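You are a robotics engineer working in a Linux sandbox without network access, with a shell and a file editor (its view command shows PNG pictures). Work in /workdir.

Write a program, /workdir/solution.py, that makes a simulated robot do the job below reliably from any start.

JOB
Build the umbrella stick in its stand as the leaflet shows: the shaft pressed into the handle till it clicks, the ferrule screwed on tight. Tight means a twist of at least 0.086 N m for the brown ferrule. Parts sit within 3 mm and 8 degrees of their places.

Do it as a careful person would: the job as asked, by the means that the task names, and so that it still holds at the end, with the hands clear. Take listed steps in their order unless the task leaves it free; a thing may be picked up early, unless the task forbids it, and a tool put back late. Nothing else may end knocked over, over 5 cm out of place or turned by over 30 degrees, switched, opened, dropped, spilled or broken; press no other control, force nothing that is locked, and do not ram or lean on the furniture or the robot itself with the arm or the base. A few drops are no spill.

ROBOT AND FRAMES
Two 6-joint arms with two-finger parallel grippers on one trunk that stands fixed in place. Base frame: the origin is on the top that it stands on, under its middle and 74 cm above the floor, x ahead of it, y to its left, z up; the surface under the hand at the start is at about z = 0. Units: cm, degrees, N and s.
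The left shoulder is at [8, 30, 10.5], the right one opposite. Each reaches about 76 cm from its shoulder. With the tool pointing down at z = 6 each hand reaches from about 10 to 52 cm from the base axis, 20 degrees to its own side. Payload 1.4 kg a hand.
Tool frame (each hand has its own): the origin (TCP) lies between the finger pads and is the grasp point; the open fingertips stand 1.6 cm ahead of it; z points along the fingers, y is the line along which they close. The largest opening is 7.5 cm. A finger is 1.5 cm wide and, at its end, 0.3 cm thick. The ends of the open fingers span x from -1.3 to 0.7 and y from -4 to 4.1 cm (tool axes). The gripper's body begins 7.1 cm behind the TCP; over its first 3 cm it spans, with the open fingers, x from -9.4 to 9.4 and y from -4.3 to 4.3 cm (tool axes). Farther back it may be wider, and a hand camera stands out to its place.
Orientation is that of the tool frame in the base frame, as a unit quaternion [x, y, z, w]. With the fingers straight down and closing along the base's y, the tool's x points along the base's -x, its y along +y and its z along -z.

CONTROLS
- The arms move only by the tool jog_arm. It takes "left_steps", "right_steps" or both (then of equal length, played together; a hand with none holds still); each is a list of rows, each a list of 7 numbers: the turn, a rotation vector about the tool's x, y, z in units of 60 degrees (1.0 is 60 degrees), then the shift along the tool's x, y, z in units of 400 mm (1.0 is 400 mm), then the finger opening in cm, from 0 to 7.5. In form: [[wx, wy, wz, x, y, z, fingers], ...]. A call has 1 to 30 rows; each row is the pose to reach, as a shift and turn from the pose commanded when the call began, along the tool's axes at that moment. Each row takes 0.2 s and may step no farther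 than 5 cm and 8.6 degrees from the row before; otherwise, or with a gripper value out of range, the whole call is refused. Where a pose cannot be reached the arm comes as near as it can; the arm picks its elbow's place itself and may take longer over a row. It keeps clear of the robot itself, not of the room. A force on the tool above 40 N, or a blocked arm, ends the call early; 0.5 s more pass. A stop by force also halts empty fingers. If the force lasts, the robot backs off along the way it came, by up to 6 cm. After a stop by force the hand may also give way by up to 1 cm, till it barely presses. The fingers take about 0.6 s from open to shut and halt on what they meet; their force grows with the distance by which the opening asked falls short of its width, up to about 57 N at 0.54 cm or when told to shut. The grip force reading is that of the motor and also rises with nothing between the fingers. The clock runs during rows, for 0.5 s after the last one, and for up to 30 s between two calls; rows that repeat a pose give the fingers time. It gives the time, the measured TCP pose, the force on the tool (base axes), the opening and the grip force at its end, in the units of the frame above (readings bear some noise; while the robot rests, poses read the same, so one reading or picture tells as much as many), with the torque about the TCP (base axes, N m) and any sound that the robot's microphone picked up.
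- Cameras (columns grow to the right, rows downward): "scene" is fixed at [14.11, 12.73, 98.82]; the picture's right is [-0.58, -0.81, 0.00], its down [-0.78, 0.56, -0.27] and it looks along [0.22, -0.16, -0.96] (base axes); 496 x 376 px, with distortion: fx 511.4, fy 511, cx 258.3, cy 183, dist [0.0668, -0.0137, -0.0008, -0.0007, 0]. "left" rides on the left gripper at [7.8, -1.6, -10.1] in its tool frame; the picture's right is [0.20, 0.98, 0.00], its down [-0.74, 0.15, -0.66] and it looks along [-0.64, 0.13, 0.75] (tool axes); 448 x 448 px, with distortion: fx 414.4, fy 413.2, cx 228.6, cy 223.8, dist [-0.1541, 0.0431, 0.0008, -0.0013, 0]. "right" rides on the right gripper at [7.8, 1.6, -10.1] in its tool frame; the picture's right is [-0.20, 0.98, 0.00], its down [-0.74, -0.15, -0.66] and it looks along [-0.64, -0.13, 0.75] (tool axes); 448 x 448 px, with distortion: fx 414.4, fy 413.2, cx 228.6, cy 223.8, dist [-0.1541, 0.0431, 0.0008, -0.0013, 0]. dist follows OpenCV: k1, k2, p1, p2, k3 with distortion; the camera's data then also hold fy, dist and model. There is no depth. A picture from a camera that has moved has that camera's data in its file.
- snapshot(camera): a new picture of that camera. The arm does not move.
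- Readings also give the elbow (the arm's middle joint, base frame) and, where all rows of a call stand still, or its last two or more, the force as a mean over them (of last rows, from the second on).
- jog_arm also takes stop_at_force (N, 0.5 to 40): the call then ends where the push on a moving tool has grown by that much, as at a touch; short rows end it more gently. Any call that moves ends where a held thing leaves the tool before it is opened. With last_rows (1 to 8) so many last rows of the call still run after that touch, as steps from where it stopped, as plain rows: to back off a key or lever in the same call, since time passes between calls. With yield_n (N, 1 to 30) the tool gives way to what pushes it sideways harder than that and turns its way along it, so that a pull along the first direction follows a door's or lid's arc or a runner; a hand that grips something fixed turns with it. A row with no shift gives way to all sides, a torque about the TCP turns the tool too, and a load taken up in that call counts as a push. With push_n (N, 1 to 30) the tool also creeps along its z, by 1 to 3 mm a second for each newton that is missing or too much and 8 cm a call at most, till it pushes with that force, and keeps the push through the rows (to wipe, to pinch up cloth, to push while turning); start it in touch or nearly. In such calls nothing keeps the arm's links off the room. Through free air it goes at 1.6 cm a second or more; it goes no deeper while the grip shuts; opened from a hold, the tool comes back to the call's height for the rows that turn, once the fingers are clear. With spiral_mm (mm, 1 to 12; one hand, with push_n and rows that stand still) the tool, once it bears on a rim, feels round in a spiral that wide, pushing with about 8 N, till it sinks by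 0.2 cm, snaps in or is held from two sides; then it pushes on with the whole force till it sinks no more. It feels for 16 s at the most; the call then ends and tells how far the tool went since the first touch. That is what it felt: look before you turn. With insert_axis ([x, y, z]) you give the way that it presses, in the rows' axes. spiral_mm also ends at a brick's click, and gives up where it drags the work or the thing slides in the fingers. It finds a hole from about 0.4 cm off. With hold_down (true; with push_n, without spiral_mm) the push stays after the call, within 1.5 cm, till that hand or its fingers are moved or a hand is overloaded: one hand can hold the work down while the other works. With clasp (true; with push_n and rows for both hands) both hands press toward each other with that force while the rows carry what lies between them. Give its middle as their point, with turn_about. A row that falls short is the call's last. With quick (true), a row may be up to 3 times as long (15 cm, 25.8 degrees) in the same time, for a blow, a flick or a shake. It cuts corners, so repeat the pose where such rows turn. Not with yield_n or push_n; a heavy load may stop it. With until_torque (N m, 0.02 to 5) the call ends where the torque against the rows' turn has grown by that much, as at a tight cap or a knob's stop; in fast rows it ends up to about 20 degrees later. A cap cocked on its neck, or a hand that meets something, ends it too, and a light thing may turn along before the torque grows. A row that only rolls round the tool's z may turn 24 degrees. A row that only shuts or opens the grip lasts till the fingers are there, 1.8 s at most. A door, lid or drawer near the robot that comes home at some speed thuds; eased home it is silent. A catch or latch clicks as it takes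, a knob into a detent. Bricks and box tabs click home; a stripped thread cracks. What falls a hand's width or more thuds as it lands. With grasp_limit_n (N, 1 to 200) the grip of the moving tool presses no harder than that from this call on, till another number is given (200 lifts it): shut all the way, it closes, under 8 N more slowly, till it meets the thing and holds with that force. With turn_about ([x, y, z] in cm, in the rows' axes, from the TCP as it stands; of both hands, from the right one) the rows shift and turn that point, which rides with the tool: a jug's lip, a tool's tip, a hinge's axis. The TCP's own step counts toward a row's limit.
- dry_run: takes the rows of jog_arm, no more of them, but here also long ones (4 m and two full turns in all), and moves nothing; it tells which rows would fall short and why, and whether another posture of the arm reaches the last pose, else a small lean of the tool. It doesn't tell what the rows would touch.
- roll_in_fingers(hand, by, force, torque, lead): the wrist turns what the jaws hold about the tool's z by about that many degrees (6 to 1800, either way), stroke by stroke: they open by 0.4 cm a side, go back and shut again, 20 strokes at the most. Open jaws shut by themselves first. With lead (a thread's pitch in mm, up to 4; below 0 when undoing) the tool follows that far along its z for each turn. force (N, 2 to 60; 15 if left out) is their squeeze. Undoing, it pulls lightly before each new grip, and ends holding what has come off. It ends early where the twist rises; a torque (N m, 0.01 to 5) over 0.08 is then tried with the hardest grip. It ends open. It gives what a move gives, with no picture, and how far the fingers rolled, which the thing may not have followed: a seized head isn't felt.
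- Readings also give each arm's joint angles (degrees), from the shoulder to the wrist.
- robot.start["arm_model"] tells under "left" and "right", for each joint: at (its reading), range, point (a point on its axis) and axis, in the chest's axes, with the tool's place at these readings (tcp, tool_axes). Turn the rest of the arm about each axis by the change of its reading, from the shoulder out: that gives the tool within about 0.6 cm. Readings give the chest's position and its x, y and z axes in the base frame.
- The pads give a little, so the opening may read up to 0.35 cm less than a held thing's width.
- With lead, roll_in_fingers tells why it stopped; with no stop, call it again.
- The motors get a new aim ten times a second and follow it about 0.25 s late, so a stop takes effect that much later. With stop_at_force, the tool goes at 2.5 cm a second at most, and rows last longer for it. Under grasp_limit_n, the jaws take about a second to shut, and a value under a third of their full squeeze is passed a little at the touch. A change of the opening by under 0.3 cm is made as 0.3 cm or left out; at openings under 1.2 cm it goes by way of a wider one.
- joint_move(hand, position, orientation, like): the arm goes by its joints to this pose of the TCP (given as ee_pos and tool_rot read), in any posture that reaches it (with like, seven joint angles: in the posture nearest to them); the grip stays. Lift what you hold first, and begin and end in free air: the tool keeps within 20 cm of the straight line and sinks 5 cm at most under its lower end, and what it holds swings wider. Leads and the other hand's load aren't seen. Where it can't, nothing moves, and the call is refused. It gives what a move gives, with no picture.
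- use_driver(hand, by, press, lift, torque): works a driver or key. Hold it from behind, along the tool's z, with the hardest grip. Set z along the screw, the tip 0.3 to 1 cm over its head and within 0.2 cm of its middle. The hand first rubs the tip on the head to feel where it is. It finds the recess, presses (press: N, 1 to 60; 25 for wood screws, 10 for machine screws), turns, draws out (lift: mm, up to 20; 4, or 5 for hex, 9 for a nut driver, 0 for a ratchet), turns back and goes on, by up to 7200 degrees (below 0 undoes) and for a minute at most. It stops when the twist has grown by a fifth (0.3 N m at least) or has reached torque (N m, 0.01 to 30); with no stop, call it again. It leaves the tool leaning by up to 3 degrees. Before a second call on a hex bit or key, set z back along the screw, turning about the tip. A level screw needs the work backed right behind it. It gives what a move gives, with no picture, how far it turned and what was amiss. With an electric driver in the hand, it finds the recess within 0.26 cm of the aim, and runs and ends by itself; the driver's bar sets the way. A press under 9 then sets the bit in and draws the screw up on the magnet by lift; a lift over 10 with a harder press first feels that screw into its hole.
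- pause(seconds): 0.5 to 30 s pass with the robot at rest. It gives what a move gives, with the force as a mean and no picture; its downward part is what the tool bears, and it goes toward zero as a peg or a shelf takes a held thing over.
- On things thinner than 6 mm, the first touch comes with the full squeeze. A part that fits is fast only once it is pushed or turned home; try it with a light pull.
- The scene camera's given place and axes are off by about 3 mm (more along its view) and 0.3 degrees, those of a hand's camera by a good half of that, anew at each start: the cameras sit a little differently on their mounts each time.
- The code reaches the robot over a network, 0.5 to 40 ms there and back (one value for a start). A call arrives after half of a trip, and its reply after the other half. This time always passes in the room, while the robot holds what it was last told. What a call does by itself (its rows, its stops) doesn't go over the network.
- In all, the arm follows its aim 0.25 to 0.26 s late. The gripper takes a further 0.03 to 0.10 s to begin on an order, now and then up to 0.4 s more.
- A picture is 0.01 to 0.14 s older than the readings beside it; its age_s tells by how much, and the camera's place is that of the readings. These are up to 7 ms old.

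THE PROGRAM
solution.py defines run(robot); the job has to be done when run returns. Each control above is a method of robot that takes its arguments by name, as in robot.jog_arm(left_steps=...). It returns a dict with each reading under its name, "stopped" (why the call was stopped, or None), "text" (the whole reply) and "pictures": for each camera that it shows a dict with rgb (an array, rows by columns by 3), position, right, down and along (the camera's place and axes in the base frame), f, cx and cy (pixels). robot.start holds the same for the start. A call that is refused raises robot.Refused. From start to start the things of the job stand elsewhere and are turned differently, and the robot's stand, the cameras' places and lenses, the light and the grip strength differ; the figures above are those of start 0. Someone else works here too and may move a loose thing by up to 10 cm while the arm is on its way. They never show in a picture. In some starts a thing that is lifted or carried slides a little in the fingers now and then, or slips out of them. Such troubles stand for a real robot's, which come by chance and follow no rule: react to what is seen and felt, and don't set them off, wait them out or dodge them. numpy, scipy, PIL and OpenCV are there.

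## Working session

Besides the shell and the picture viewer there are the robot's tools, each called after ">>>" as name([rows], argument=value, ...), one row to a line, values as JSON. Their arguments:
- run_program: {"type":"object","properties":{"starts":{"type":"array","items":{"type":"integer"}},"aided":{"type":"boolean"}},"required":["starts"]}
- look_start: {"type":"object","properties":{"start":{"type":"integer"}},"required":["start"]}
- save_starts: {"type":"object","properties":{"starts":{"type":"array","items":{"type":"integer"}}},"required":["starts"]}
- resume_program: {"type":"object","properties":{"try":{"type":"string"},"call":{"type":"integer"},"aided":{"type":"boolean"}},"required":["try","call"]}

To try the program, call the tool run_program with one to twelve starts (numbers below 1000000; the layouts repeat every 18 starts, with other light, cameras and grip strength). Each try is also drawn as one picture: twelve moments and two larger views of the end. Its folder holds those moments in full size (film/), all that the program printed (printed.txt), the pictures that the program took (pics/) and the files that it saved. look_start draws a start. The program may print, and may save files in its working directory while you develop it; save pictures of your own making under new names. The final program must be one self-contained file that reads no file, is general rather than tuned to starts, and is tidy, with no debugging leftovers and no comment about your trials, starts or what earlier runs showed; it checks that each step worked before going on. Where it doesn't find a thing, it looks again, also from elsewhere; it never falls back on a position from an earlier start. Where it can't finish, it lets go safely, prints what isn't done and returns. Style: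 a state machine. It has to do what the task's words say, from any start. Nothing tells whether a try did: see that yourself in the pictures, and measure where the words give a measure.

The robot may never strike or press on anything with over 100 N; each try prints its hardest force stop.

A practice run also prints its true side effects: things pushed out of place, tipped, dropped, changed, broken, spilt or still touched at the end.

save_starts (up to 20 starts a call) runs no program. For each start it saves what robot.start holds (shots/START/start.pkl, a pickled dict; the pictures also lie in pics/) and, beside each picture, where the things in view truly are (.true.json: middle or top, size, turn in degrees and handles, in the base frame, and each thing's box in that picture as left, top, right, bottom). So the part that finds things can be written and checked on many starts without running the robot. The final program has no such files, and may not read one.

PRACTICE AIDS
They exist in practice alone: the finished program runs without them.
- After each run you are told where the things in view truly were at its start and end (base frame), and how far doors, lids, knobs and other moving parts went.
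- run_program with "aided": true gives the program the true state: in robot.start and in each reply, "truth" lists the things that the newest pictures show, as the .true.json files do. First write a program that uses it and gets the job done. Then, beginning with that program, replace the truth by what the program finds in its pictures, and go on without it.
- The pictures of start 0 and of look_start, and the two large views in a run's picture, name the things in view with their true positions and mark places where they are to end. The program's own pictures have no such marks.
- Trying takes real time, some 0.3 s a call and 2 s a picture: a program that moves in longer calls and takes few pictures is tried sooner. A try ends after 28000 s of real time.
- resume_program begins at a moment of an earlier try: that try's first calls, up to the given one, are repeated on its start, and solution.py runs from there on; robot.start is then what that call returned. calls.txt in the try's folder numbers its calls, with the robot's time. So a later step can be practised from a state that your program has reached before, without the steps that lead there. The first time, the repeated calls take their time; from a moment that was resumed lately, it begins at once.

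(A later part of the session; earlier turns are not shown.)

```bash
cd /workdir && ls && wc -l src/*.py dev/*.py
```

```text
dev
pics
runs
shots
solution.py
src
start0
v
   240 src/a_base.py
   119 src/b_shapes.py
   336 src/c_motion.py
   121 src/d_calib.py
   110 src/e_fit.py
   166 src/f_find.py
   285 src/g_bench.py
   133 src/h_plan.py
   291 src/i_job.py
    52 src/y_debug.py
    63 dev/ba.py
    13 dev/build.py
    62 dev/cal_test.py
   135 dev/env.py
    17 dev/fing.py
    34 dev/fit.py
    55 dev/kin0.py
    70 dev/kin1.py
    11 dev/lm.py
    36 dev/mock.py
    13 dev/mont.py
    30 dev/plan_test.py
    17 dev/plot.py
    15 dev/t1.py
    22 dev/t2.py
    17 dev/t3.py
    32 dev/t4.py
    39 dev/t5.py
    33 dev/t6.py
    15 dev/t7.py
    49 dev/tune_shape.py
  2631 total
```

```bash
cd /workdir && cat src/a_base.py src/b_shapes.py
```

```text
"""Builds the umbrella stick in its stand.

Lengths are in cm and angles in degrees. A pose is a 4 x 4 matrix; a part's own frame lies in the
middle of its foot, with z up its axis.
"""
import collections
import enum
import functools
import itertools
import time, pickle  #DBG

import cv2
import numpy as np
from scipy.spatial.transform import Rotation

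rad, deg = np.radians, np.degrees
norm = np.linalg.norm
UP = np.array([0.0, 0.0, 1.0])


class Trouble(Exception):
    """A step did not work; the state machine decides what to try next."""


# ---------------------------------------------------------------------------------- geometry

def unit(v):
    v = np.asarray(v, float)
    return v / np.maximum(norm(v, axis=-1, keepdims=True), 1e-12)


def spin(axis, angle):
    """Rotation matrices about the x (0), y (1) or z (2) axis."""
    angle = rad(np.asarray(angle, float))
    i, j = (axis + 1) % 3, (axis + 2) % 3
    m = np.zeros(angle.shape + (3, 3))
    m[..., axis, axis] = 1
    m[..., i, i] = m[..., j, j] = np.cos(angle)
    m[..., j, i] = np.sin(angle)
    m[..., i, j] = -m[..., j, i]
    return m


def turn(vector):
    return cv2.Rodrigues(rad(np.asarray(vector, float)))[0]


def turn_of(matrix):
    return deg(Rotation.from_matrix(matrix).as_rotvec())


def angle_between(a, b):
    return deg(np.arctan2(norm(np.cross(a, b)), np.dot(a, b)))


def swing(a, b):
    """The shortest rotation that takes direction a to direction b."""
    axis = np.cross(a, b)
    if norm(axis) < 1e-9:
        axis = np.cross(a, [0.6, 0.8, 0.0])
    return turn(unit(axis) * angle_between(a, b))


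def heading(v):
    return deg(np.arctan2(v[1], v[0]))


def wrap(angle, period=360.0):
    return (angle + period / 2) % period - period / 2


def pose(position=(0, 0, 0), rotation=np.eye(3)):
    m = np.eye(4)
    m[:3, :3], m[:3, 3] = rotation, position
    return m


def inverse(m):
    return pose(-m[:3, :3].T @ m[:3, 3], m[:3, :3].T)


def carry(m, points):
    return np.asarray(points, float) @ m[:3, :3].T + m[:3, 3]


def moved(m, shift=(0, 0, 0), rotation=np.eye(3), about=None):
    """The pose after a turn about a point (its own origin by default) and a shift, in base axes."""
    about = m[:3, 3] if about is None else about
    return pose(about + rotation @ (m[:3, 3] - about) + shift, rotation @ m[:3, :3])


def blend(a, b, share):
    return moved(a, (b[:3, 3] - a[:3, 3]) * share, turn(turn_of(b[:3, :3] @ a[:3, :3].T) * share))


def leaning(azimuth, lean):
    """Tool axes with the fingers leaning from straight down toward an azimuth, closing level."""
    return spin(2, azimuth) @ spin(1, 180 - lean)


# -------------------------------------------------------------------------------- kinematics

SHOULDER, UPPER_ARM, FOREARM, WRIST, HAND = 2.0, 26.4, (-6.0, 0.0, 24.5), 7.4, (4.4, 0.0, 16.62)
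FLEX = np.array([0.0, 0.045, 0.09, 0.3, 1.1, 0.0])      # degrees per N m of the arm's own weight
PLAY = np.array([0.18, 0.05, 0.04, 0.055, 0.08, 0.1])   # between motor and link, either way


class Chain:
    """One arm's joints; the motors' angles differ from the links' by offsets and by flex."""

    def __init__(self, hand, start):
        model = start["arm_model"][hand]
        self.side = 1 if hand == "right" else -1
        self.base = np.round(np.add(start["chest position"], [*model["point"][0][:2], 0]), 1)
        self.low, self.high = np.delete(np.array(model["range"]), 2, 0).T
        self.offset, self.footing = np.zeros(6), np.eye(3)

    def frames(self, q):
        """Tool poses, joint pivots and joint axes for link angles (..., 6)."""
        q, s = np.asarray(q, float), self.side
        r1 = self.footing @ spin(2, s * q[..., 0])
        r2 = r1 @ spin(1, q[..., 1])
        r3 = r2 @ spin(1, q[..., 2])
        r4 = r3 @ spin(1, q[..., 3])
        r6 = r4 @ spin(0, s * (q[..., 4] - 90)) @ spin(2, s * q[..., 5])
        p2 = self.base + r1[..., 0] * SHOULDER
        p3 = p2 + r2[..., 2] * UPPER_ARM
        p4 = p3 + r3 @ FOREARM
        p5 = p4 + r4[..., 2] * WRIST
        tool = np.zeros(q.shape[:-1] + (4, 4))
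        tool[..., :3, :3], tool[..., :3, 3], tool[..., 3, 3] = r6, p5 + r6 @ HAND, 1
        pivots = np.stack([self.base + 0 * p2, p2, p3, p4, p5, p5], -2)
        axes = np.stack([s * r1[..., 2], r1[..., 1], r1[..., 1], r1[..., 1], s * r4[..., 0], s * r6[..., 2]], -2)
        return tool, pivots, axes

    def twists(self, q, point):
        """Shift of a point of the hand, and the hand's turn, per degree of each joint (6 x 6)."""
        _, pivots, axes = self.frames(q)
        return np.vstack([rad(np.cross(axes, point - pivots)).T, axes.T])

    def solve(self, tool):
        """Link angles for a tool pose, or None if it is too far away."""
        w = (tool[:3, 3] - tool[:3, :3] @ HAND - self.base) @ self.footing
        m = spin(2, -heading(w)) @ self.footing.T @ tool[:3, :3]
        pitch = wrap(deg(np.arctan2(m[0, 2], m[2, 2])) - 130) + 130
        x = np.hypot(w[0], w[1]) - SHOULDER - WRIST * np.sin(rad(pitch))
        z = w[2] - WRIST * np.cos(rad(pitch))
        length = norm(FOREARM)
        cosine = (x * x + z * z - UPPER_ARM ** 2 - length ** 2) / (2 * UPPER_ARM * length)
        if abs(cosine) > 1:
            return None
        bend = np.arccos(cosine)
        q2 = deg(np.arctan2(x, z) - np.arctan2(length * np.sin(bend), UPPER_ARM + length * cosine))
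        q3 = deg(bend - np.arctan2(FOREARM[0], FOREARM[2]))
        q5 = 90 - self.side * deg(np.arcsin(np.clip(m[1, 2], -1, 1)))
        return np.array([self.side * heading(w), q2, q3, pitch - q2 - q3, q5, self.side * heading(m[1, 1::-1])])

    def sag(self, q):
        tool, p, axes = self.frames(q)
        weights = np.array([0.0, 1.3, 1.0, 0.45, 0.4, 0.6]) * 0.0981
        centres = np.array([p[0], (p[1] + p[2]) / 2, (p[2] + p[3]) / 2, 0.4 * p[3] + 0.6 * p[4], p[4],
                            p[4] + 7 * tool[:3, 2]])
        levers = np.array([weights[j:] @ (centres[j:] - p[j]) for j in range(6)])
        return FLEX * np.sum(axes * np.cross(levers, -UP), 1)

    def links(self, motors):
        return motors + self.offset + self.sag(motors)

    def tool(self, motors):
        return self.frames(self.links(motors))[0]

    def motors(self, tool, margin=2.0):
        """Motor angles for a true tool pose, or None if it is out of reach."""
        q = self.solve(tool)
        if q is None:
            return None
        q = q - self.offset - self.sag(q - self.offset)
        return q if self.room(q) >= margin else None

    def room(self, q):
        """How far the joints are from their limits and the elbow from being straight."""
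        return min((q - self.low).min(), (self.high - q).min(), q[2] - 12)


# ----------------------------------------------------------------------------------- cameras

class View:
    """A picture with its lens and the pose of its camera."""

    def __init__(self, picture):
        self.rgb = np.ascontiguousarray(picture["rgb"], np.uint8)
        self.height, self.width = self.rgb.shape[:2]
        self.focal = np.array([picture["f"], picture.get("fy", picture["f"])])
        self.centre = np.array([picture["cx"], picture["cy"]]) - 0.5
        self.lens = np.array(picture.get("dist", np.zeros(5)), float)
        axes = np.array([picture["right"], picture["down"], picture["along"]]).T
        self.pose = pose(picture["position"], Rotation.from_matrix(axes).as_matrix())
        self.arm, self.tools, self.openings = None, {}, {}
        self.tint = np.zeros(3)

    def correct(self, change):
        """Shifts and turns the camera, and with it the hand that it rides on."""
        before, self.pose = self.pose, moved(self.pose, change[:3], turn(change[3:]))
        if self.arm:
            self.tools[self.arm.hand] = self.pose @ inverse(before) @ self.tools[self.arm.hand]

    @property
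    def eye(self):
        return self.pose[:3, 3]

    def project(self, points):
        p = (np.asarray(points, float) - self.eye) @ self.pose[:3, :3]
        depth = np.maximum(p[..., 2], 0.01)
        x, y = np.clip(p[..., 0] / depth, -1.2, 1.2), np.clip(p[..., 1] / depth, -1.2, 1.2)
        k1, k2, p1, p2, k3 = self.lens
        r = x * x + y * y
        gain = 1 + r * (k1 + r * (k2 + r * k3))
        bent = [x * gain + 2 * p1 * x * y + p2 * (r + 2 * x * x), y * gain + p1 * (r + 2 * y * y) + 2 * p2 * x * y]
        return np.stack(bent, -1) * self.focal + self.centre

    def rays(self, pixels):
        """Unit directions of pixels in the camera's own axes."""
        matrix = np.array([[self.focal[0], 0, self.centre[0]], [0, self.focal[1], self.centre[1]], [0, 0, 1]])
        flat = cv2.undistortPoints(np.asarray(pixels, float).reshape(-1, 1, 2), matrix, self.lens)[:, 0]
        return unit(np.c_[flat, np.ones(len(flat))])

    def on_level(self, pixels, z):
        rays = self.rays(pixels) @ self.pose[:3, :3].T
        return self.eye + rays * ((z - self.eye[2]) / np.minimum(rays[:, 2], -1e-3))[:, None]

    def inside(self, pixels, border=3):
        return np.all((pixels >= border) & (pixels <= np.array([self.width, self.height]) - 1 - border), -1)


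def sample(image, pixels):
    """Bilinear values of an image at pixels (..., 2)."""
    flat = np.asarray(pixels, np.float32).reshape(-1, 2)
    grid = np.resize(flat, (len(flat) // 1024 + 1, 1024, 2)) if len(flat) else np.zeros((1, 1024, 2), np.float32)
    values = cv2.remap(image, grid, None, cv2.INTER_LINEAR, borderMode=cv2.BORDER_REPLICATE)
    return values.reshape((-1,) + image.shape[2:])[:len(flat)].reshape(np.shape(pixels)[:-1] + image.shape[2:])


# ------------------------------------------------------------------------------------ shapes

def circle(radius, z, corners=32):
    angles = np.arange(corners) * 2 * np.pi / corners
    return np.c_[radius * np.cos(angles), radius * np.sin(angles), np.full(corners, z)]


def oblong(half_x, half_y, z, rounding=0.0, corners=4):
    """A level rectangle with rounded corners."""
    per = corners // 4
    angles = rad(np.repeat([0, 90, 180, 270], per) + np.tile(np.linspace(0, 90, per) if per > 1 else 45, 4))
    signs = np.repeat([(1, 1), (-1, 1), (-1, -1), (1, -1)], per, 0)
    flat = signs * (half_x - rounding, half_y - rounding) + rounding * np.c_[np.cos(angles), np.sin(angles)]
    return np.c_[flat, np.full(corners, z)]


def lathe(*profile, corners=32):
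    """A round solid; its profile of (radius, height) runs outward, up and inward again."""
    return np.array([circle(radius, z, corners) for radius, z in profile])


def block(half_x, half_y, bottom, top):
    return np.array([oblong(0, 0, bottom), oblong(half_x, half_y, bottom), oblong(half_x, half_y, top), oblong(0, 0, top)])


def blocked(eye, points, quads):
    """Which points lie hidden from the eye behind one of some flat four-sided faces."""
    corners, sights = quads - eye, points - eye
    normals = np.cross(corners[:, 2] - corners[:, 0], corners[:, 3] - corners[:, 1])
    heights = np.sum(normals * corners.mean(1), 1)
    front = heights < -1e-9
    corners, normals, heights = corners[front], normals[front], heights[front]
    hit = sights @ normals.T * (1 - 0.06 / norm(sights, axis=1, keepdims=True)) < heights
    for k in range(4):
        hit &= sights @ np.cross(corners[:, k - 1], corners[:, k]).T <= 1e-9
    return hit.any(1)


class Shape:
    """A surface made of lofts; a loft is a closed run of rings (rings, corners, 3)."""

    def __init__(self, *lofts):
        quads, edges = [], []
        for a in lofts:
            b, d = np.roll(a, -1, 1), np.roll(a, -1, 0)
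            c = np.roll(b, -1, 0)
            normals = unit(np.cross(c - a, d - b))
            quads.append(np.stack([a, b, c, d], 2).reshape(-1, 4, 3))
            edges.append(np.stack([a, b, normals, np.roll(normals, 1, 0)], 2).reshape(-1, 4, 3))
            edges.append(np.stack([a, d, normals, np.roll(normals, 1, 1)], 2).reshape(-1, 4, 3))
        quads, edges = np.concatenate(quads), np.concatenate(edges)
        self.quads = quads[norm(np.cross(quads[:, 2] - quads[:, 0], quads[:, 3] - quads[:, 1]), axis=1) > 1e-6]
        self.edges = edges[(norm(edges[:, 1] - edges[:, 0], axis=1) > 1e-6) & (norm(edges[:, 2:], axis=2).min(1) > 0.5)]
        self.points = self.quads.reshape(-1, 3)
        self.height = self.points[:, 2].max()
        self.radius = norm(self.points[:, :2], axis=1).max()
        self.middle = UP * self.height / 2
        size = max(self.radius, 0.6)
        self.balls = np.array([(0, 0, z, size) for z in np.linspace(0, self.height, int(self.height / size) + 3)[1:-1]])

    def outline(self, eye, spacing):
        """Points on the rims and creases that show from an eye, their tangents, and their outward directions."""
        a, b, one, two = self.edges.transpose(1, 0, 2)
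        facing = np.sum(one * (eye - a), 1) > 0, np.sum(two * (eye - a), 1) > 0
        rim = facing[0] != facing[1]
        chosen = np.flatnonzero(rim | facing[0] & (np.sum(one * two, 1) < 0.77))
        lengths = norm(np.cross((b - a)[chosen], unit(eye - a[chosen])), axis=1)
        ends = np.cumsum(lengths)
        marks = np.linspace(0, ends[-1], int(np.clip(ends[-1] / spacing, 24, 500)), endpoint=False) + 1e-4
        k = np.searchsorted(ends, marks)
        share, k = ((ends[k] - marks) / lengths[k])[:, None], chosen[k]
        points, outward = a[k] + share * (b - a)[k], unit(one[k] + two[k])
        seen = ~blocked(eye, points + 0.02 * outward, self.quads)
        return points[seen], unit(b - a)[k][seen], outward[seen], rim[k][seen]

    def skin(self, eye, count):
        """Points spread over the surface that shows from an eye."""
        q, random = self.quads, np.random.default_rng(0)
        areas = np.maximum(np.sum(np.cross(q[:, 2] - q[:, 0], q[:, 3] - q[:, 1]) * unit(eye - q[:, 0]), 1), 0)
        q = q[np.searchsorted(np.cumsum(areas), (np.arange(count) + 0.5) / count * areas.sum())]
        u, v = random.random((2, count, 1))
        points = (1 - v) * (q[:, 0] + u * (q[:, 1] - q[:, 0])) + v * (q[:, 3] + u * (q[:, 2] - q[:, 3]))
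        return points[~blocked(eye, points, self.quads)]


@functools.lru_cache(None)
def finger_quads(opening, margin=0.1):
    """The faces of a gripper's fingers and body in its tool frame, a little too large."""
    rings = [oblong((front - back) / 2 + margin, thick / 2 + margin, z) + [(front + back) / 2, (opening + thick) / 2, 0]
             for z, back, front, thick in ((-7.2, -9.4, 0.9, 2.6), (-5.5, -9.0, 0.9, 2.5), (-3.9, -5.6, 0.8, 1.85),
                                           (0.1, -1.8, 0.7, 0.55), (1.6 + margin, -0.45, 0.7, 0.3))]
    finger = np.array([rings[0].mean(0) + 0 * rings[0], *rings, rings[-1].mean(0) + 0 * rings[0]])
    other = (finger * [1, -1, 1])[:, ::-1]
    return Shape(finger, other, block(5.2, 4.4, -10, -6.9) - [4.3, 0, 0], block(3, 3, -20, -10) - [4.4, 0, 0]).quads


SHAPES = {
    "stand": Shape(block(4.2, 5.0, 0, 0.8),
                   np.array([oblong(h, h, z) for h, z in ((2.34, 0.8), (2.34, 3.25), (1.73, 3.25), (1.55, 2.95), (1.55, 0.8))])),
    "board": Shape(block(10, 6.25, 0, 0.9)),
    "holder": Shape(lathe((0, 0), (1.2, 0), (1.2, 3.0), (0, 3.0))),
    "handle": Shape(np.array([oblong(0, 0, 0, 0, 32), oblong(1.3, 1.3, 0, 0.65, 32), oblong(1.5, 1.5, 0.4, 0.75, 32),
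                              oblong(1.5, 1.5, 5.0, 0.75, 32), oblong(1.35, 1.35, 5.6, 0.7, 32),
                              circle(0.42, 5.6), circle(0.42, 2.6), circle(0, 2.6)])),
    "shaft": Shape(lathe((0, 0), (0.385, 0), (0.385, 13.4), (0.29, 13.4), (0.29, 17.5), (0, 17.5), corners=24)),
    "cup": Shape(lathe((0.43, 0), (1.3, 0), (1.65, 0.4), (1.9, 1.0), (1.9, 1.8), (1.68, 1.8), (1.68, 1.0), (1.2, 0.27),
                       (0.43, 0.27))),
    "spring": Shape(lathe((0, 0), (0.6, 0), (0.6, 2.6), (0, 2.6))),
    "runner": Shape(lathe((0.44, 0), (0.68, 0), (0.68, 0.2), (0.61, 0.4), (0.61, 1.4), (0.69, 1.55), (0.69, 3.4),
                          (1.13, 3.5), (1.13, 4.2), (0.44, 4.4))),
    "sleeve": Shape(lathe((0.44, 0), (0.69, 0), (0.69, 2.2), (0.44, 2.2))),
    "notch": Shape(lathe((0.32, 0), (0.73, 0), (0.73, 0.38), (1.18, 0.48), (1.18, 1.15), (0.6, 1.3), (0.32, 1.3))),
    "washer": Shape(lathe((0.33, 0), (1.4, 0), (1.4, 0.3), (0.33, 0.3))),
    "rosette": Shape(lathe((0.33, 0), (1.86, 0), (1.86, 0.3), (0.33, 0.3))),
    "cap": Shape(lathe((0.32, 0), (1.6, 0), (1.6, 0.3), (1.3, 0.6), (0.8, 0.77), (0.32, 0.8))),
    "ferrule": Shape(lathe((0, 0), (0.78, 0), (0.8, 0.5), (0.8, 1.8), (0.66, 2.8), (0.5, 3.6), (0.4, 3.8), (0, 3.8))),
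}
```

```bash
cd /workdir && cat src/c_motion.py
```

```text
# ------------------------------------------------------------------------------ arms in motion

OPEN = 7.5
TRAVEL_FLOOR = 6.0
FRICTION = np.array([0.35, 1.0, 0.85, 1.0, 0.65, 0.7])        # degrees that a moving joint trails its aim
BREAKAWAY = np.array([0.55, 1.45, 1.2, 1.3, 0.9, 1.05])       # smallest pulse that moves a resting joint

FINGER_BALLS = np.array([(x, radius, z, radius) for z, radius, xs in (
    (1.38, 0.22, (-0.35, 0.1, 0.5)), (0.7, 0.27, (-0.9, -0.25, 0.45)), (0.0, 0.33, (-1.5, -0.6, 0.4)),
    (-1.0, 0.5, (-2.3, -1.0, 0.25)), (-2.2, 0.7, (-3.2, -1.6, 0.0)), (-3.6, 0.95, (-4.4, -2.3, -0.2)),
    (-5.8, 1.3, (-8.3, -6.3, -4.3, -2.3, -0.5))) for x in xs])
BODY_BALLS = np.array(
    [(x, y, -8.0, 1.25) for x in (-8.6, -6.5, -4.4, -2.3, -0.3) for y in (-3.2, -1.1, 1.1, 3.2)]
    + [(-4.4, 0, z, 3.2) for z in (-11, -14, -17, -20)] + [(-8.3, 0, -9.8, 1.7), (-8.4, 0, -16.6, 3.4)])
CAMERA_BALLS = np.array([(x, 0.2 * x, -12 + 0.08 * x, 0.8) for x in (0, 1.7, 3.4, 5.1, 6.8)]
                        + [(8.7, 1.8, -11.1, 1.6)])


class Arm:
    """What is known of one arm: its readings, its aim, its friction and what it holds."""

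    def __init__(self, hand, start):
        self.hand = hand
        self.chain, self.nominal = Chain(hand, start), Chain(hand, start)
        self.slack = np.zeros(6)
        self.lag = np.array([-FRICTION, FRICTION])
        self.pulse = np.array([BREAKAWAY, BREAKAWAY])
        self.grip = OPEN
        self.load = None
        self.q = None
        self.read(start)
        self.aim = self.q.copy()
        self.mount = inverse(self.nominal.frames(self.q)[0]) @ View(start["pictures"][hand]).pose

    def read(self, reply):
        """Takes the motor angles from a reply, sharpened by the finer readings of the tool's pose."""
        q = np.delete(np.array(reply[self.hand + "_joint angles"], float), 2)
        tool = self.nominal.frames(q)[0]
        rotation = Rotation.from_quat(reply[self.hand + "_tool_rot"]).as_matrix()
        miss = np.r_[reply[self.hand + "_ee_pos"] - tool[:3, 3], turn_of(rotation @ tool[:3, :3].T), np.zeros(6)]
        weight = 1 / np.repeat([0.008, 0.06, 0.035, 0.035], 3)
        system = np.vstack([self.nominal.twists(q, tool[:3, 3]), np.eye(6)])
        q += np.linalg.lstsq(system * weight[:, None], miss * weight, rcond=None)[0]
        if self.q is not None:
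            self.slack = np.clip(self.slack - (q - self.q), -PLAY, PLAY)
        self.q = q
        self.opening = reply[self.hand + "_grip_width"]
        self.force = np.array(reply[self.hand + "_force"], float)

    @property
    def links(self):
        return self.chain.links(self.q) + self.slack

    @property
    def tool(self):
        return self.chain.frames(self.links)[0]

    @property
    def rest(self):
        """The aim, relative to the joints, at which friction holds them best."""
        return self.lag.mean(0)

    def rows(self, aims, grips):
        start = inverse(self.chain.frames(self.aim)[0])
        steps = [start @ tool for tool in self.chain.frames(np.array(aims))[0]]
        return [[*map(float, turn_of(s[:3, :3]) / 60), *map(float, s[:3, 3] / 40), float(grip)]
                for s, grip in zip(steps, grips)]

    def balls(self, motors, opening=None, load=True):
        """Centres (n, m, 3) and radii (m) of balls that cover the arm; the finger balls come first."""
        motors = np.atleast_2d(motors)
        tools, p, _ = self.chain.frames(motors + self.chain.links(motors[0]) - motors[0])
        finger = FINGER_BALLS + [0, (self.opening if opening is None else opening) / 2, 0, 0]
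        local = [finger, finger * [1, -1, 1, 1], BODY_BALLS, CAMERA_BALLS * [1, self.chain.side, 1, 1]]
        if load and self.load is not None:
            covering = self.load.shape.balls
            local.append(np.c_[carry(self.load.place, covering[:, :3]), covering[:, 3]])
        local = np.vstack(local)
        centres = local[:, :3] @ tools[:, :3, :3].transpose(0, 2, 1) + tools[:, None, :3, 3]
        links = [p[:, j] + share * (p[:, j + 1] - p[:, j]) for j in (1, 2) for share in (0.25, 0.5, 0.75, 1.0)]
        return np.concatenate([centres, np.stack(links, 1)], 1), np.r_[local[:, 3], 4.5, 4.5, 4.5, 6, 4.5, 4.5, 4.5, 4.5]


def prism(place, half=(0.0, 0.0), radius=0.0, top=0.0):
    """An upright obstacle: a rectangle with rounded corners that reaches up to a height."""
    return [place[0, 3], place[1, 3], *unit(place[:2, 0] + 1e-9), *half, radius, top]


def prism_distance(points, prisms):
    """Distances (..., k) of points from upright obstacles; below zero inside."""
    x, y, c, s, half_x, half_y, radius, top = np.asarray(prisms, float).T
    dx, dy = points[..., :1] - x, points[..., 1:2] - y
    u, v = abs(c * dx + s * dy) - half_x, abs(c * dy - s * dx) - half_y
    side = np.hypot(np.maximum(u, 0), np.maximum(v, 0)) + np.minimum(np.maximum(u, v), 0) - radius
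    over = points[..., 2:] - top
    return np.hypot(np.maximum(side, 0), np.maximum(over, 0)) + np.minimum(np.maximum(side, over), 0)


class Rig:
    """Both arms, moved through a room whose obstacles are known."""

    def __init__(self, robot):
        self.robot = robot
        self.left, self.right = self.arms = [Arm(hand, robot.start) for hand in ("left", "right")]
        self.obstacles = {"robot": [prism(pose(), radius=6, top=8), prism(pose(), radius=3, top=100)]
                          + [prism(pose(arm.chain.base), radius=5.0, top=15) for arm in self.arms]
                          + [prism(pose(arm.chain.base), (3.8, 10), top=0.6) for arm in self.arms]}
        self.wall, self.scene_error = None, np.eye(4)
        self.heard, self.tints = "", {}
        self.random = np.random.default_rng(0)

    def other(self, arm):
        return self.right if arm is self.left else self.left

    # -- talking to the robot

    def take(self, reply):
        for arm in self.arms:
            arm.read(reply)
        self.heard += " ".join(line for line in reply["text"].splitlines() if "sound" in line or "heard" in line)
        self.note(reply)  #DBG
        return reply

    def send(self, arm, aims, grips=None, **options):
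        """Plays a list of motor aims, one row each."""
        grips = [arm.grip] * len(aims) if grips is None else grips
        rows = []
        for before, aim, grip in zip([arm.aim, *aims], aims, grips):
            a, b = arm.chain.frames([before, aim])[0]
            pieces = int(max(norm(b[:3, 3] - a[:3, 3]) / 4.7, norm(turn_of(b[:3, :3] @ a[:3, :3].T)) / 8.2)) + 1
            rows += [(between, grip) for between in np.linspace(before, aim, pieces + 1)[1:]]
        aims, grips = zip(*rows)
        for first in range(0, len(aims), 30):
            part = slice(first, first + 30)
            try:
                reply = self.robot.jog_arm(**{arm.hand + "_steps": arm.rows(aims[part], grips[part])}, **options)
            except self.robot.Refused as refusal:
                raise Trouble(f"a move was refused: {refusal}")
            self.take(reply)
            arm.aim, arm.grip = np.array(aims[part][-1]), grips[part][-1]
            AIMS[self.calls] = arm.hand, arm.aim.copy(), options  #DBG
            if reply["stopped"] or "out of reach" in reply["text"]:
                self.regain(arm)
                raise Trouble(f"a move ended early: {reply['stopped'] or 'out of reach'}")

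    def regain(self, arm):
        """After a move that ended early, makes the aim known again by setting it to where the arm is."""
        arm.aim = arm.q.copy()
        tool = arm.nominal.frames(arm.aim)[0]
        try:
            self.take(self.robot.joint_move(hand=arm.hand, position=tool[:3, 3].tolist(),
                                            orientation=Rotation.from_matrix(tool[:3, :3]).as_quat().tolist()))
        except self.robot.Refused:
            pass

    def snapshot(self, arm=None):
        camera = arm.hand if arm else "scene"
        reply = self.robot.snapshot(camera=camera)
        self.truth = reply.get("truth")  #DBG
        picture = reply["pictures"][camera]
        view = View(picture)
        view.arm, view.tint = arm, self.tints.get(camera, view.tint)
        view.tools = {a.hand: a.tool for a in self.arms}
        view.openings = {a.hand: a.opening for a in self.arms}
        if arm:
            view.motors, view.slack = arm.q.copy(), arm.slack.copy()
            view.pose = arm.tool @ arm.mount
        else:
            view.pose = self.scene_error @ view.pose
        self.keep(view, picture)  #DBG
        return view

    # -- moving against friction

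    def follow(self, arm, path, speed=2.0, learn=True, **options):
        """Runs along a path of motor angles at `speed` cm a row, with the aim ahead by each joint's friction."""
        path = np.vstack([arm.q, path])
        dense = np.vstack([np.linspace(a, b, int(abs(b - a).max()) + 2) for a, b in zip(path, path[1:])])
        changes = np.diff(arm.chain.frames(dense)[0], axis=0)
        steps = np.max([norm(changes[:, :3, 3], axis=1), 0.55 * deg(norm(changes[:, :3, :3], axis=(1, 2))) / np.sqrt(2),
                        0.5 * norm(np.diff(dense, axis=0), axis=1)], 0)
        length = np.r_[0, np.cumsum(steps)]
        count = int(length[-1] / speed) + 3
        pace = np.minimum(np.minimum(np.arange(count), np.arange(count)[::-1] * 0.7) + 0.6, 2.0)
        while length[-1] * pace.max() / pace.sum() > speed * 1.1:
            pace = np.insert(pace, pace.argmax(), pace.max())
        marks = np.r_[0, np.cumsum(pace)] / pace.sum() * length[-1]
        points = np.array([np.interp(marks, length, joint) for joint in dense.T]).T
        drift, aims, furthest = np.zeros(6), [], points[0]
        for point in points[1:]:
            drift = np.where(abs(point - furthest) > 0.12, np.sign(point - furthest), drift)
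            furthest = np.where((point - furthest) * drift > 0, point, furthest)
            aims.append(point + np.select([drift < 0, drift > 0], arm.lag, arm.rest))
        self.send(arm, aims + aims[-1:], **options)
        if learn:
            for j in np.flatnonzero(abs(points[-1] - points[max(-6, -len(points))]) > 1.0):
                way = int(drift[j] > 0)
                trailing = np.clip((arm.aim[j] - arm.q[j]) * drift[j], -0.3, 2.0) * drift[j]
                arm.lag[way, j] += 0.25 * (trailing - arm.lag[way, j])

    def straight(self, arm, goal, start=None):
        """Motor angles along the straight line to a tool pose, or None if some lie out of reach."""
        start = arm.chain.tool(arm.q) if start is None else start
        count = int(max(norm(goal[:3, 3] - start[:3, 3]), norm(turn_of(goal[:3, :3] @ start[:3, :3].T)) / 5)) + 1
        path = [arm.chain.motors(blend(start, goal, (k + 1) / count), 0.3) for k in range(count)]
        return None if any(q is None for q in path) else np.array(path)

    def slide(self, arm, goal, speed=0.8, **options):
        path = self.straight(arm, goal)
        if path is None:
            raise Trouble("a straight move is out of reach")
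        self.follow(arm, path, speed, **options)

    def nudge(self, arm, change):
        """Moves resting joints by fractions of a degree: a short pulse of the aim breaks them loose."""
        way, joints = (change > 0).astype(int), np.arange(6)
        size, before = np.minimum(abs(change), 0.6), arm.q
        kick = np.sign(change) * (arm.pulse[way, joints] + 1.3 * size)
        landing = before + arm.rest + change
        self.send(arm, [np.where(size > 0, landing + kick - np.sign(change) * size, landing), landing])
        gone = (arm.q - before) * np.sign(change)
        NUDGES.append((arm.hand, before, change, kick, arm.rest, arm.q - before))  #DBG
        adjust = np.select([gone < 0.35 * abs(change), gone > 1.5 * abs(change) + 0.05], [0.14, -0.2], 0.0)
        arm.pulse[way, joints] = np.clip(arm.pulse[way, joints] + adjust * (size > 0), 0.4 * BREAKAWAY, 1.8 * BREAKAWAY)

    def settle(self, arm, goal, point=(0, 0, 0), within=(0.1, 0.1, 1.5, 2.0), course=UP, tries=12):
        """Nudges the tool until a point of it lies as at the goal pose. Returns the miss in tolerances.

        `within` allows a miss beside a course, in height, in tilt and in heading.
        """
        gauge = np.diag(1 / np.repeat(within, (2, 1, 2, 1)))
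        gauge[:2, 2] = -course[:2] / course[2] / within[0]
        ease = np.array([0.25, 0.2, 0.25, 0.5, 0.6, 0.7])
        for attempt in range(tries + 1):
            tool = arm.tool
            miss = gauge @ np.r_[carry(goal, point) - carry(tool, point), turn_of(goal[:3, :3] @ tool[:3, :3].T)]
            worst = max(norm(miss[:2]), abs(miss[2]), norm(miss[3:5]), abs(miss[5]))
            if worst <= 1 or attempt == tries:
                self.log("settle", attempt, worst.round(1)) if worst > 1 or attempt > 7 else None  #DBG
                return worst
            system = gauge @ arm.chain.twists(arm.links, carry(tool, point))
            change = np.zeros(6)
            for count in range(1, 7):
                options = []
                for joints in map(list, itertools.combinations(range(6), count)):
                    a = system[:, joints]
                    step = np.linalg.solve(a.T @ a + np.diag(0.01 / ease[joints] ** 2), a.T @ miss)
                    options.append((norm(miss - a @ step) + 0.1 * norm(step / ease[joints]), joints, step))
                cost, joints, step = min(options, key=lambda option: option[0])
                if norm(miss - system[:, joints] @ step) < 0.7 or count == 6:
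                    change[joints] = step
                    break
            if abs(change).max() > 1.2:
                self.follow(arm, [arm.q + change], 0.5)
            else:
                self.nudge(arm, change)

    def set_grip(self, arm, opening, **options):
        self.send(arm, [arm.q + arm.rest] * 3, [opening] * 3, **options)

    # -- keeping clear

    def gaps(self, arm, motors, skip=(), opening=None, load=True, partner=None):
        """For each set of motor angles: the arm's smallest gap to anything else, and its height over the table."""
        centres, radii = arm.balls(motors, opening, load)
        prisms = [p for name, group in self.obstacles.items() if name not in skip for p in group]
        reach = prism_distance(centres, prisms)
        reach[:, -8:, 2:4] = np.inf
        gaps = reach.min(-1)
        if self.wall is not None:
            frame, half_width = self.wall
            local = carry(inverse(frame), centres)
            gaps = np.minimum(gaps, np.maximum(local[..., 2], abs(local[..., 0]) - half_width))
        other = self.other(arm)
        theirs, their_radii = other.balls(other.q if partner is None else partner)
        squares = (centres ** 2).sum(-1)[..., None] + (theirs[0] ** 2).sum(-1) - 2 * centres @ theirs[0].T
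        between = np.sqrt(np.maximum(squares, 0)) - radii[:, None] - their_radii
        wrist = arm.chain.frames(np.atleast_2d(motors))[1]
        unfolded = norm(wrist[:, 4] - wrist[:, 1], axis=1) - 17.5
        return (np.min([(gaps - radii).min(1), between.min((1, 2)) - 0.7, unfolded], 0),
                (centres[..., 2] - radii).min(1))

    def clearance(self, arm, motors, floor=0.0, **options):
        gaps, heights = self.gaps(arm, motors, **options)
        return min(gaps.min(), heights.min() - floor)

    def route(self, arm, goal, margin=2.0):
        """A path of motor angles to the goal that keeps clear of everything, or None."""
        ends = np.array(self.gaps(arm, [arm.q, goal]))[..., None]

        def free(a, b):
            line = np.linspace(a, b, int(abs(b - a).max() / 1.5) + 2)
            away = np.array([abs(line - end).max(1) for end in (arm.q, goal)])
            need = np.minimum([[margin], [TRAVEL_FLOOR + margin]], (ends - 0.3 + [[[0.08]], [[0.15]]] * away).min(1))
            return np.all(np.array(self.gaps(arm, line)) >= need)

        if free(arm.q, goal):
            return [goal]
        low, high = arm.chain.low + 3, arm.chain.high - 3
        trees = [[[arm.q]], [[goal]]]
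        for attempt in range(400):
            mine, theirs = trees[attempt % 2], trees[1 - attempt % 2]
            branch = mine[0 if attempt < 40 else self.random.integers(len(mine))]
            share = self.random.uniform(0, 0.6)
            point = branch[-1] + share * (theirs[0][0] - branch[-1])
            point += self.random.normal(size=6) * [10, 14, 14, 14, 4, 4] * self.random.uniform(0.4, 1.4) + [0, -10, 3, -3, 0, 0]
            point = np.clip(point, low, high)
            if not free(branch[-1], point):
                continue
            mine.append(branch + [point])
            for end in sorted(theirs, key=lambda b: abs(b[-1] - point).max())[:3]:
                if free(point, end[-1]):
                    path = mine[-1] + end[::-1] if attempt % 2 == 0 else end + mine[-1][::-1]
                    for _ in range(3):
                        for k in range(1, len(path) - 1):
                            nearer = 0.65 * path[k] + 0.175 * (path[k - 1] + path[k + 1])
                            if free(path[k - 1], nearer) and free(nearer, path[k + 1]):
                                path[k] = nearer
                    return path[1:]
        return None

    def travel(self, arm, goal):
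        """Goes through free air to a set of motor angles; if the robot refuses one way, takes a wider one."""
        for margin in (2.0, 3.5, 5.0):
            path = None if goal is None else self.route(arm, goal, margin) or self.route(arm, goal, 1.0)
            if path is None:
                break
            try:
                return self.follow(arm, path, 3.2) if abs(goal - arm.q).max() > 1 else None
            except Trouble as trouble:
                self.log("TRAVEL", trouble, np.array(path))  #DBG
                if "reach" not in str(trouble):
                    raise
        raise Trouble("there is no free way for the arm")
```

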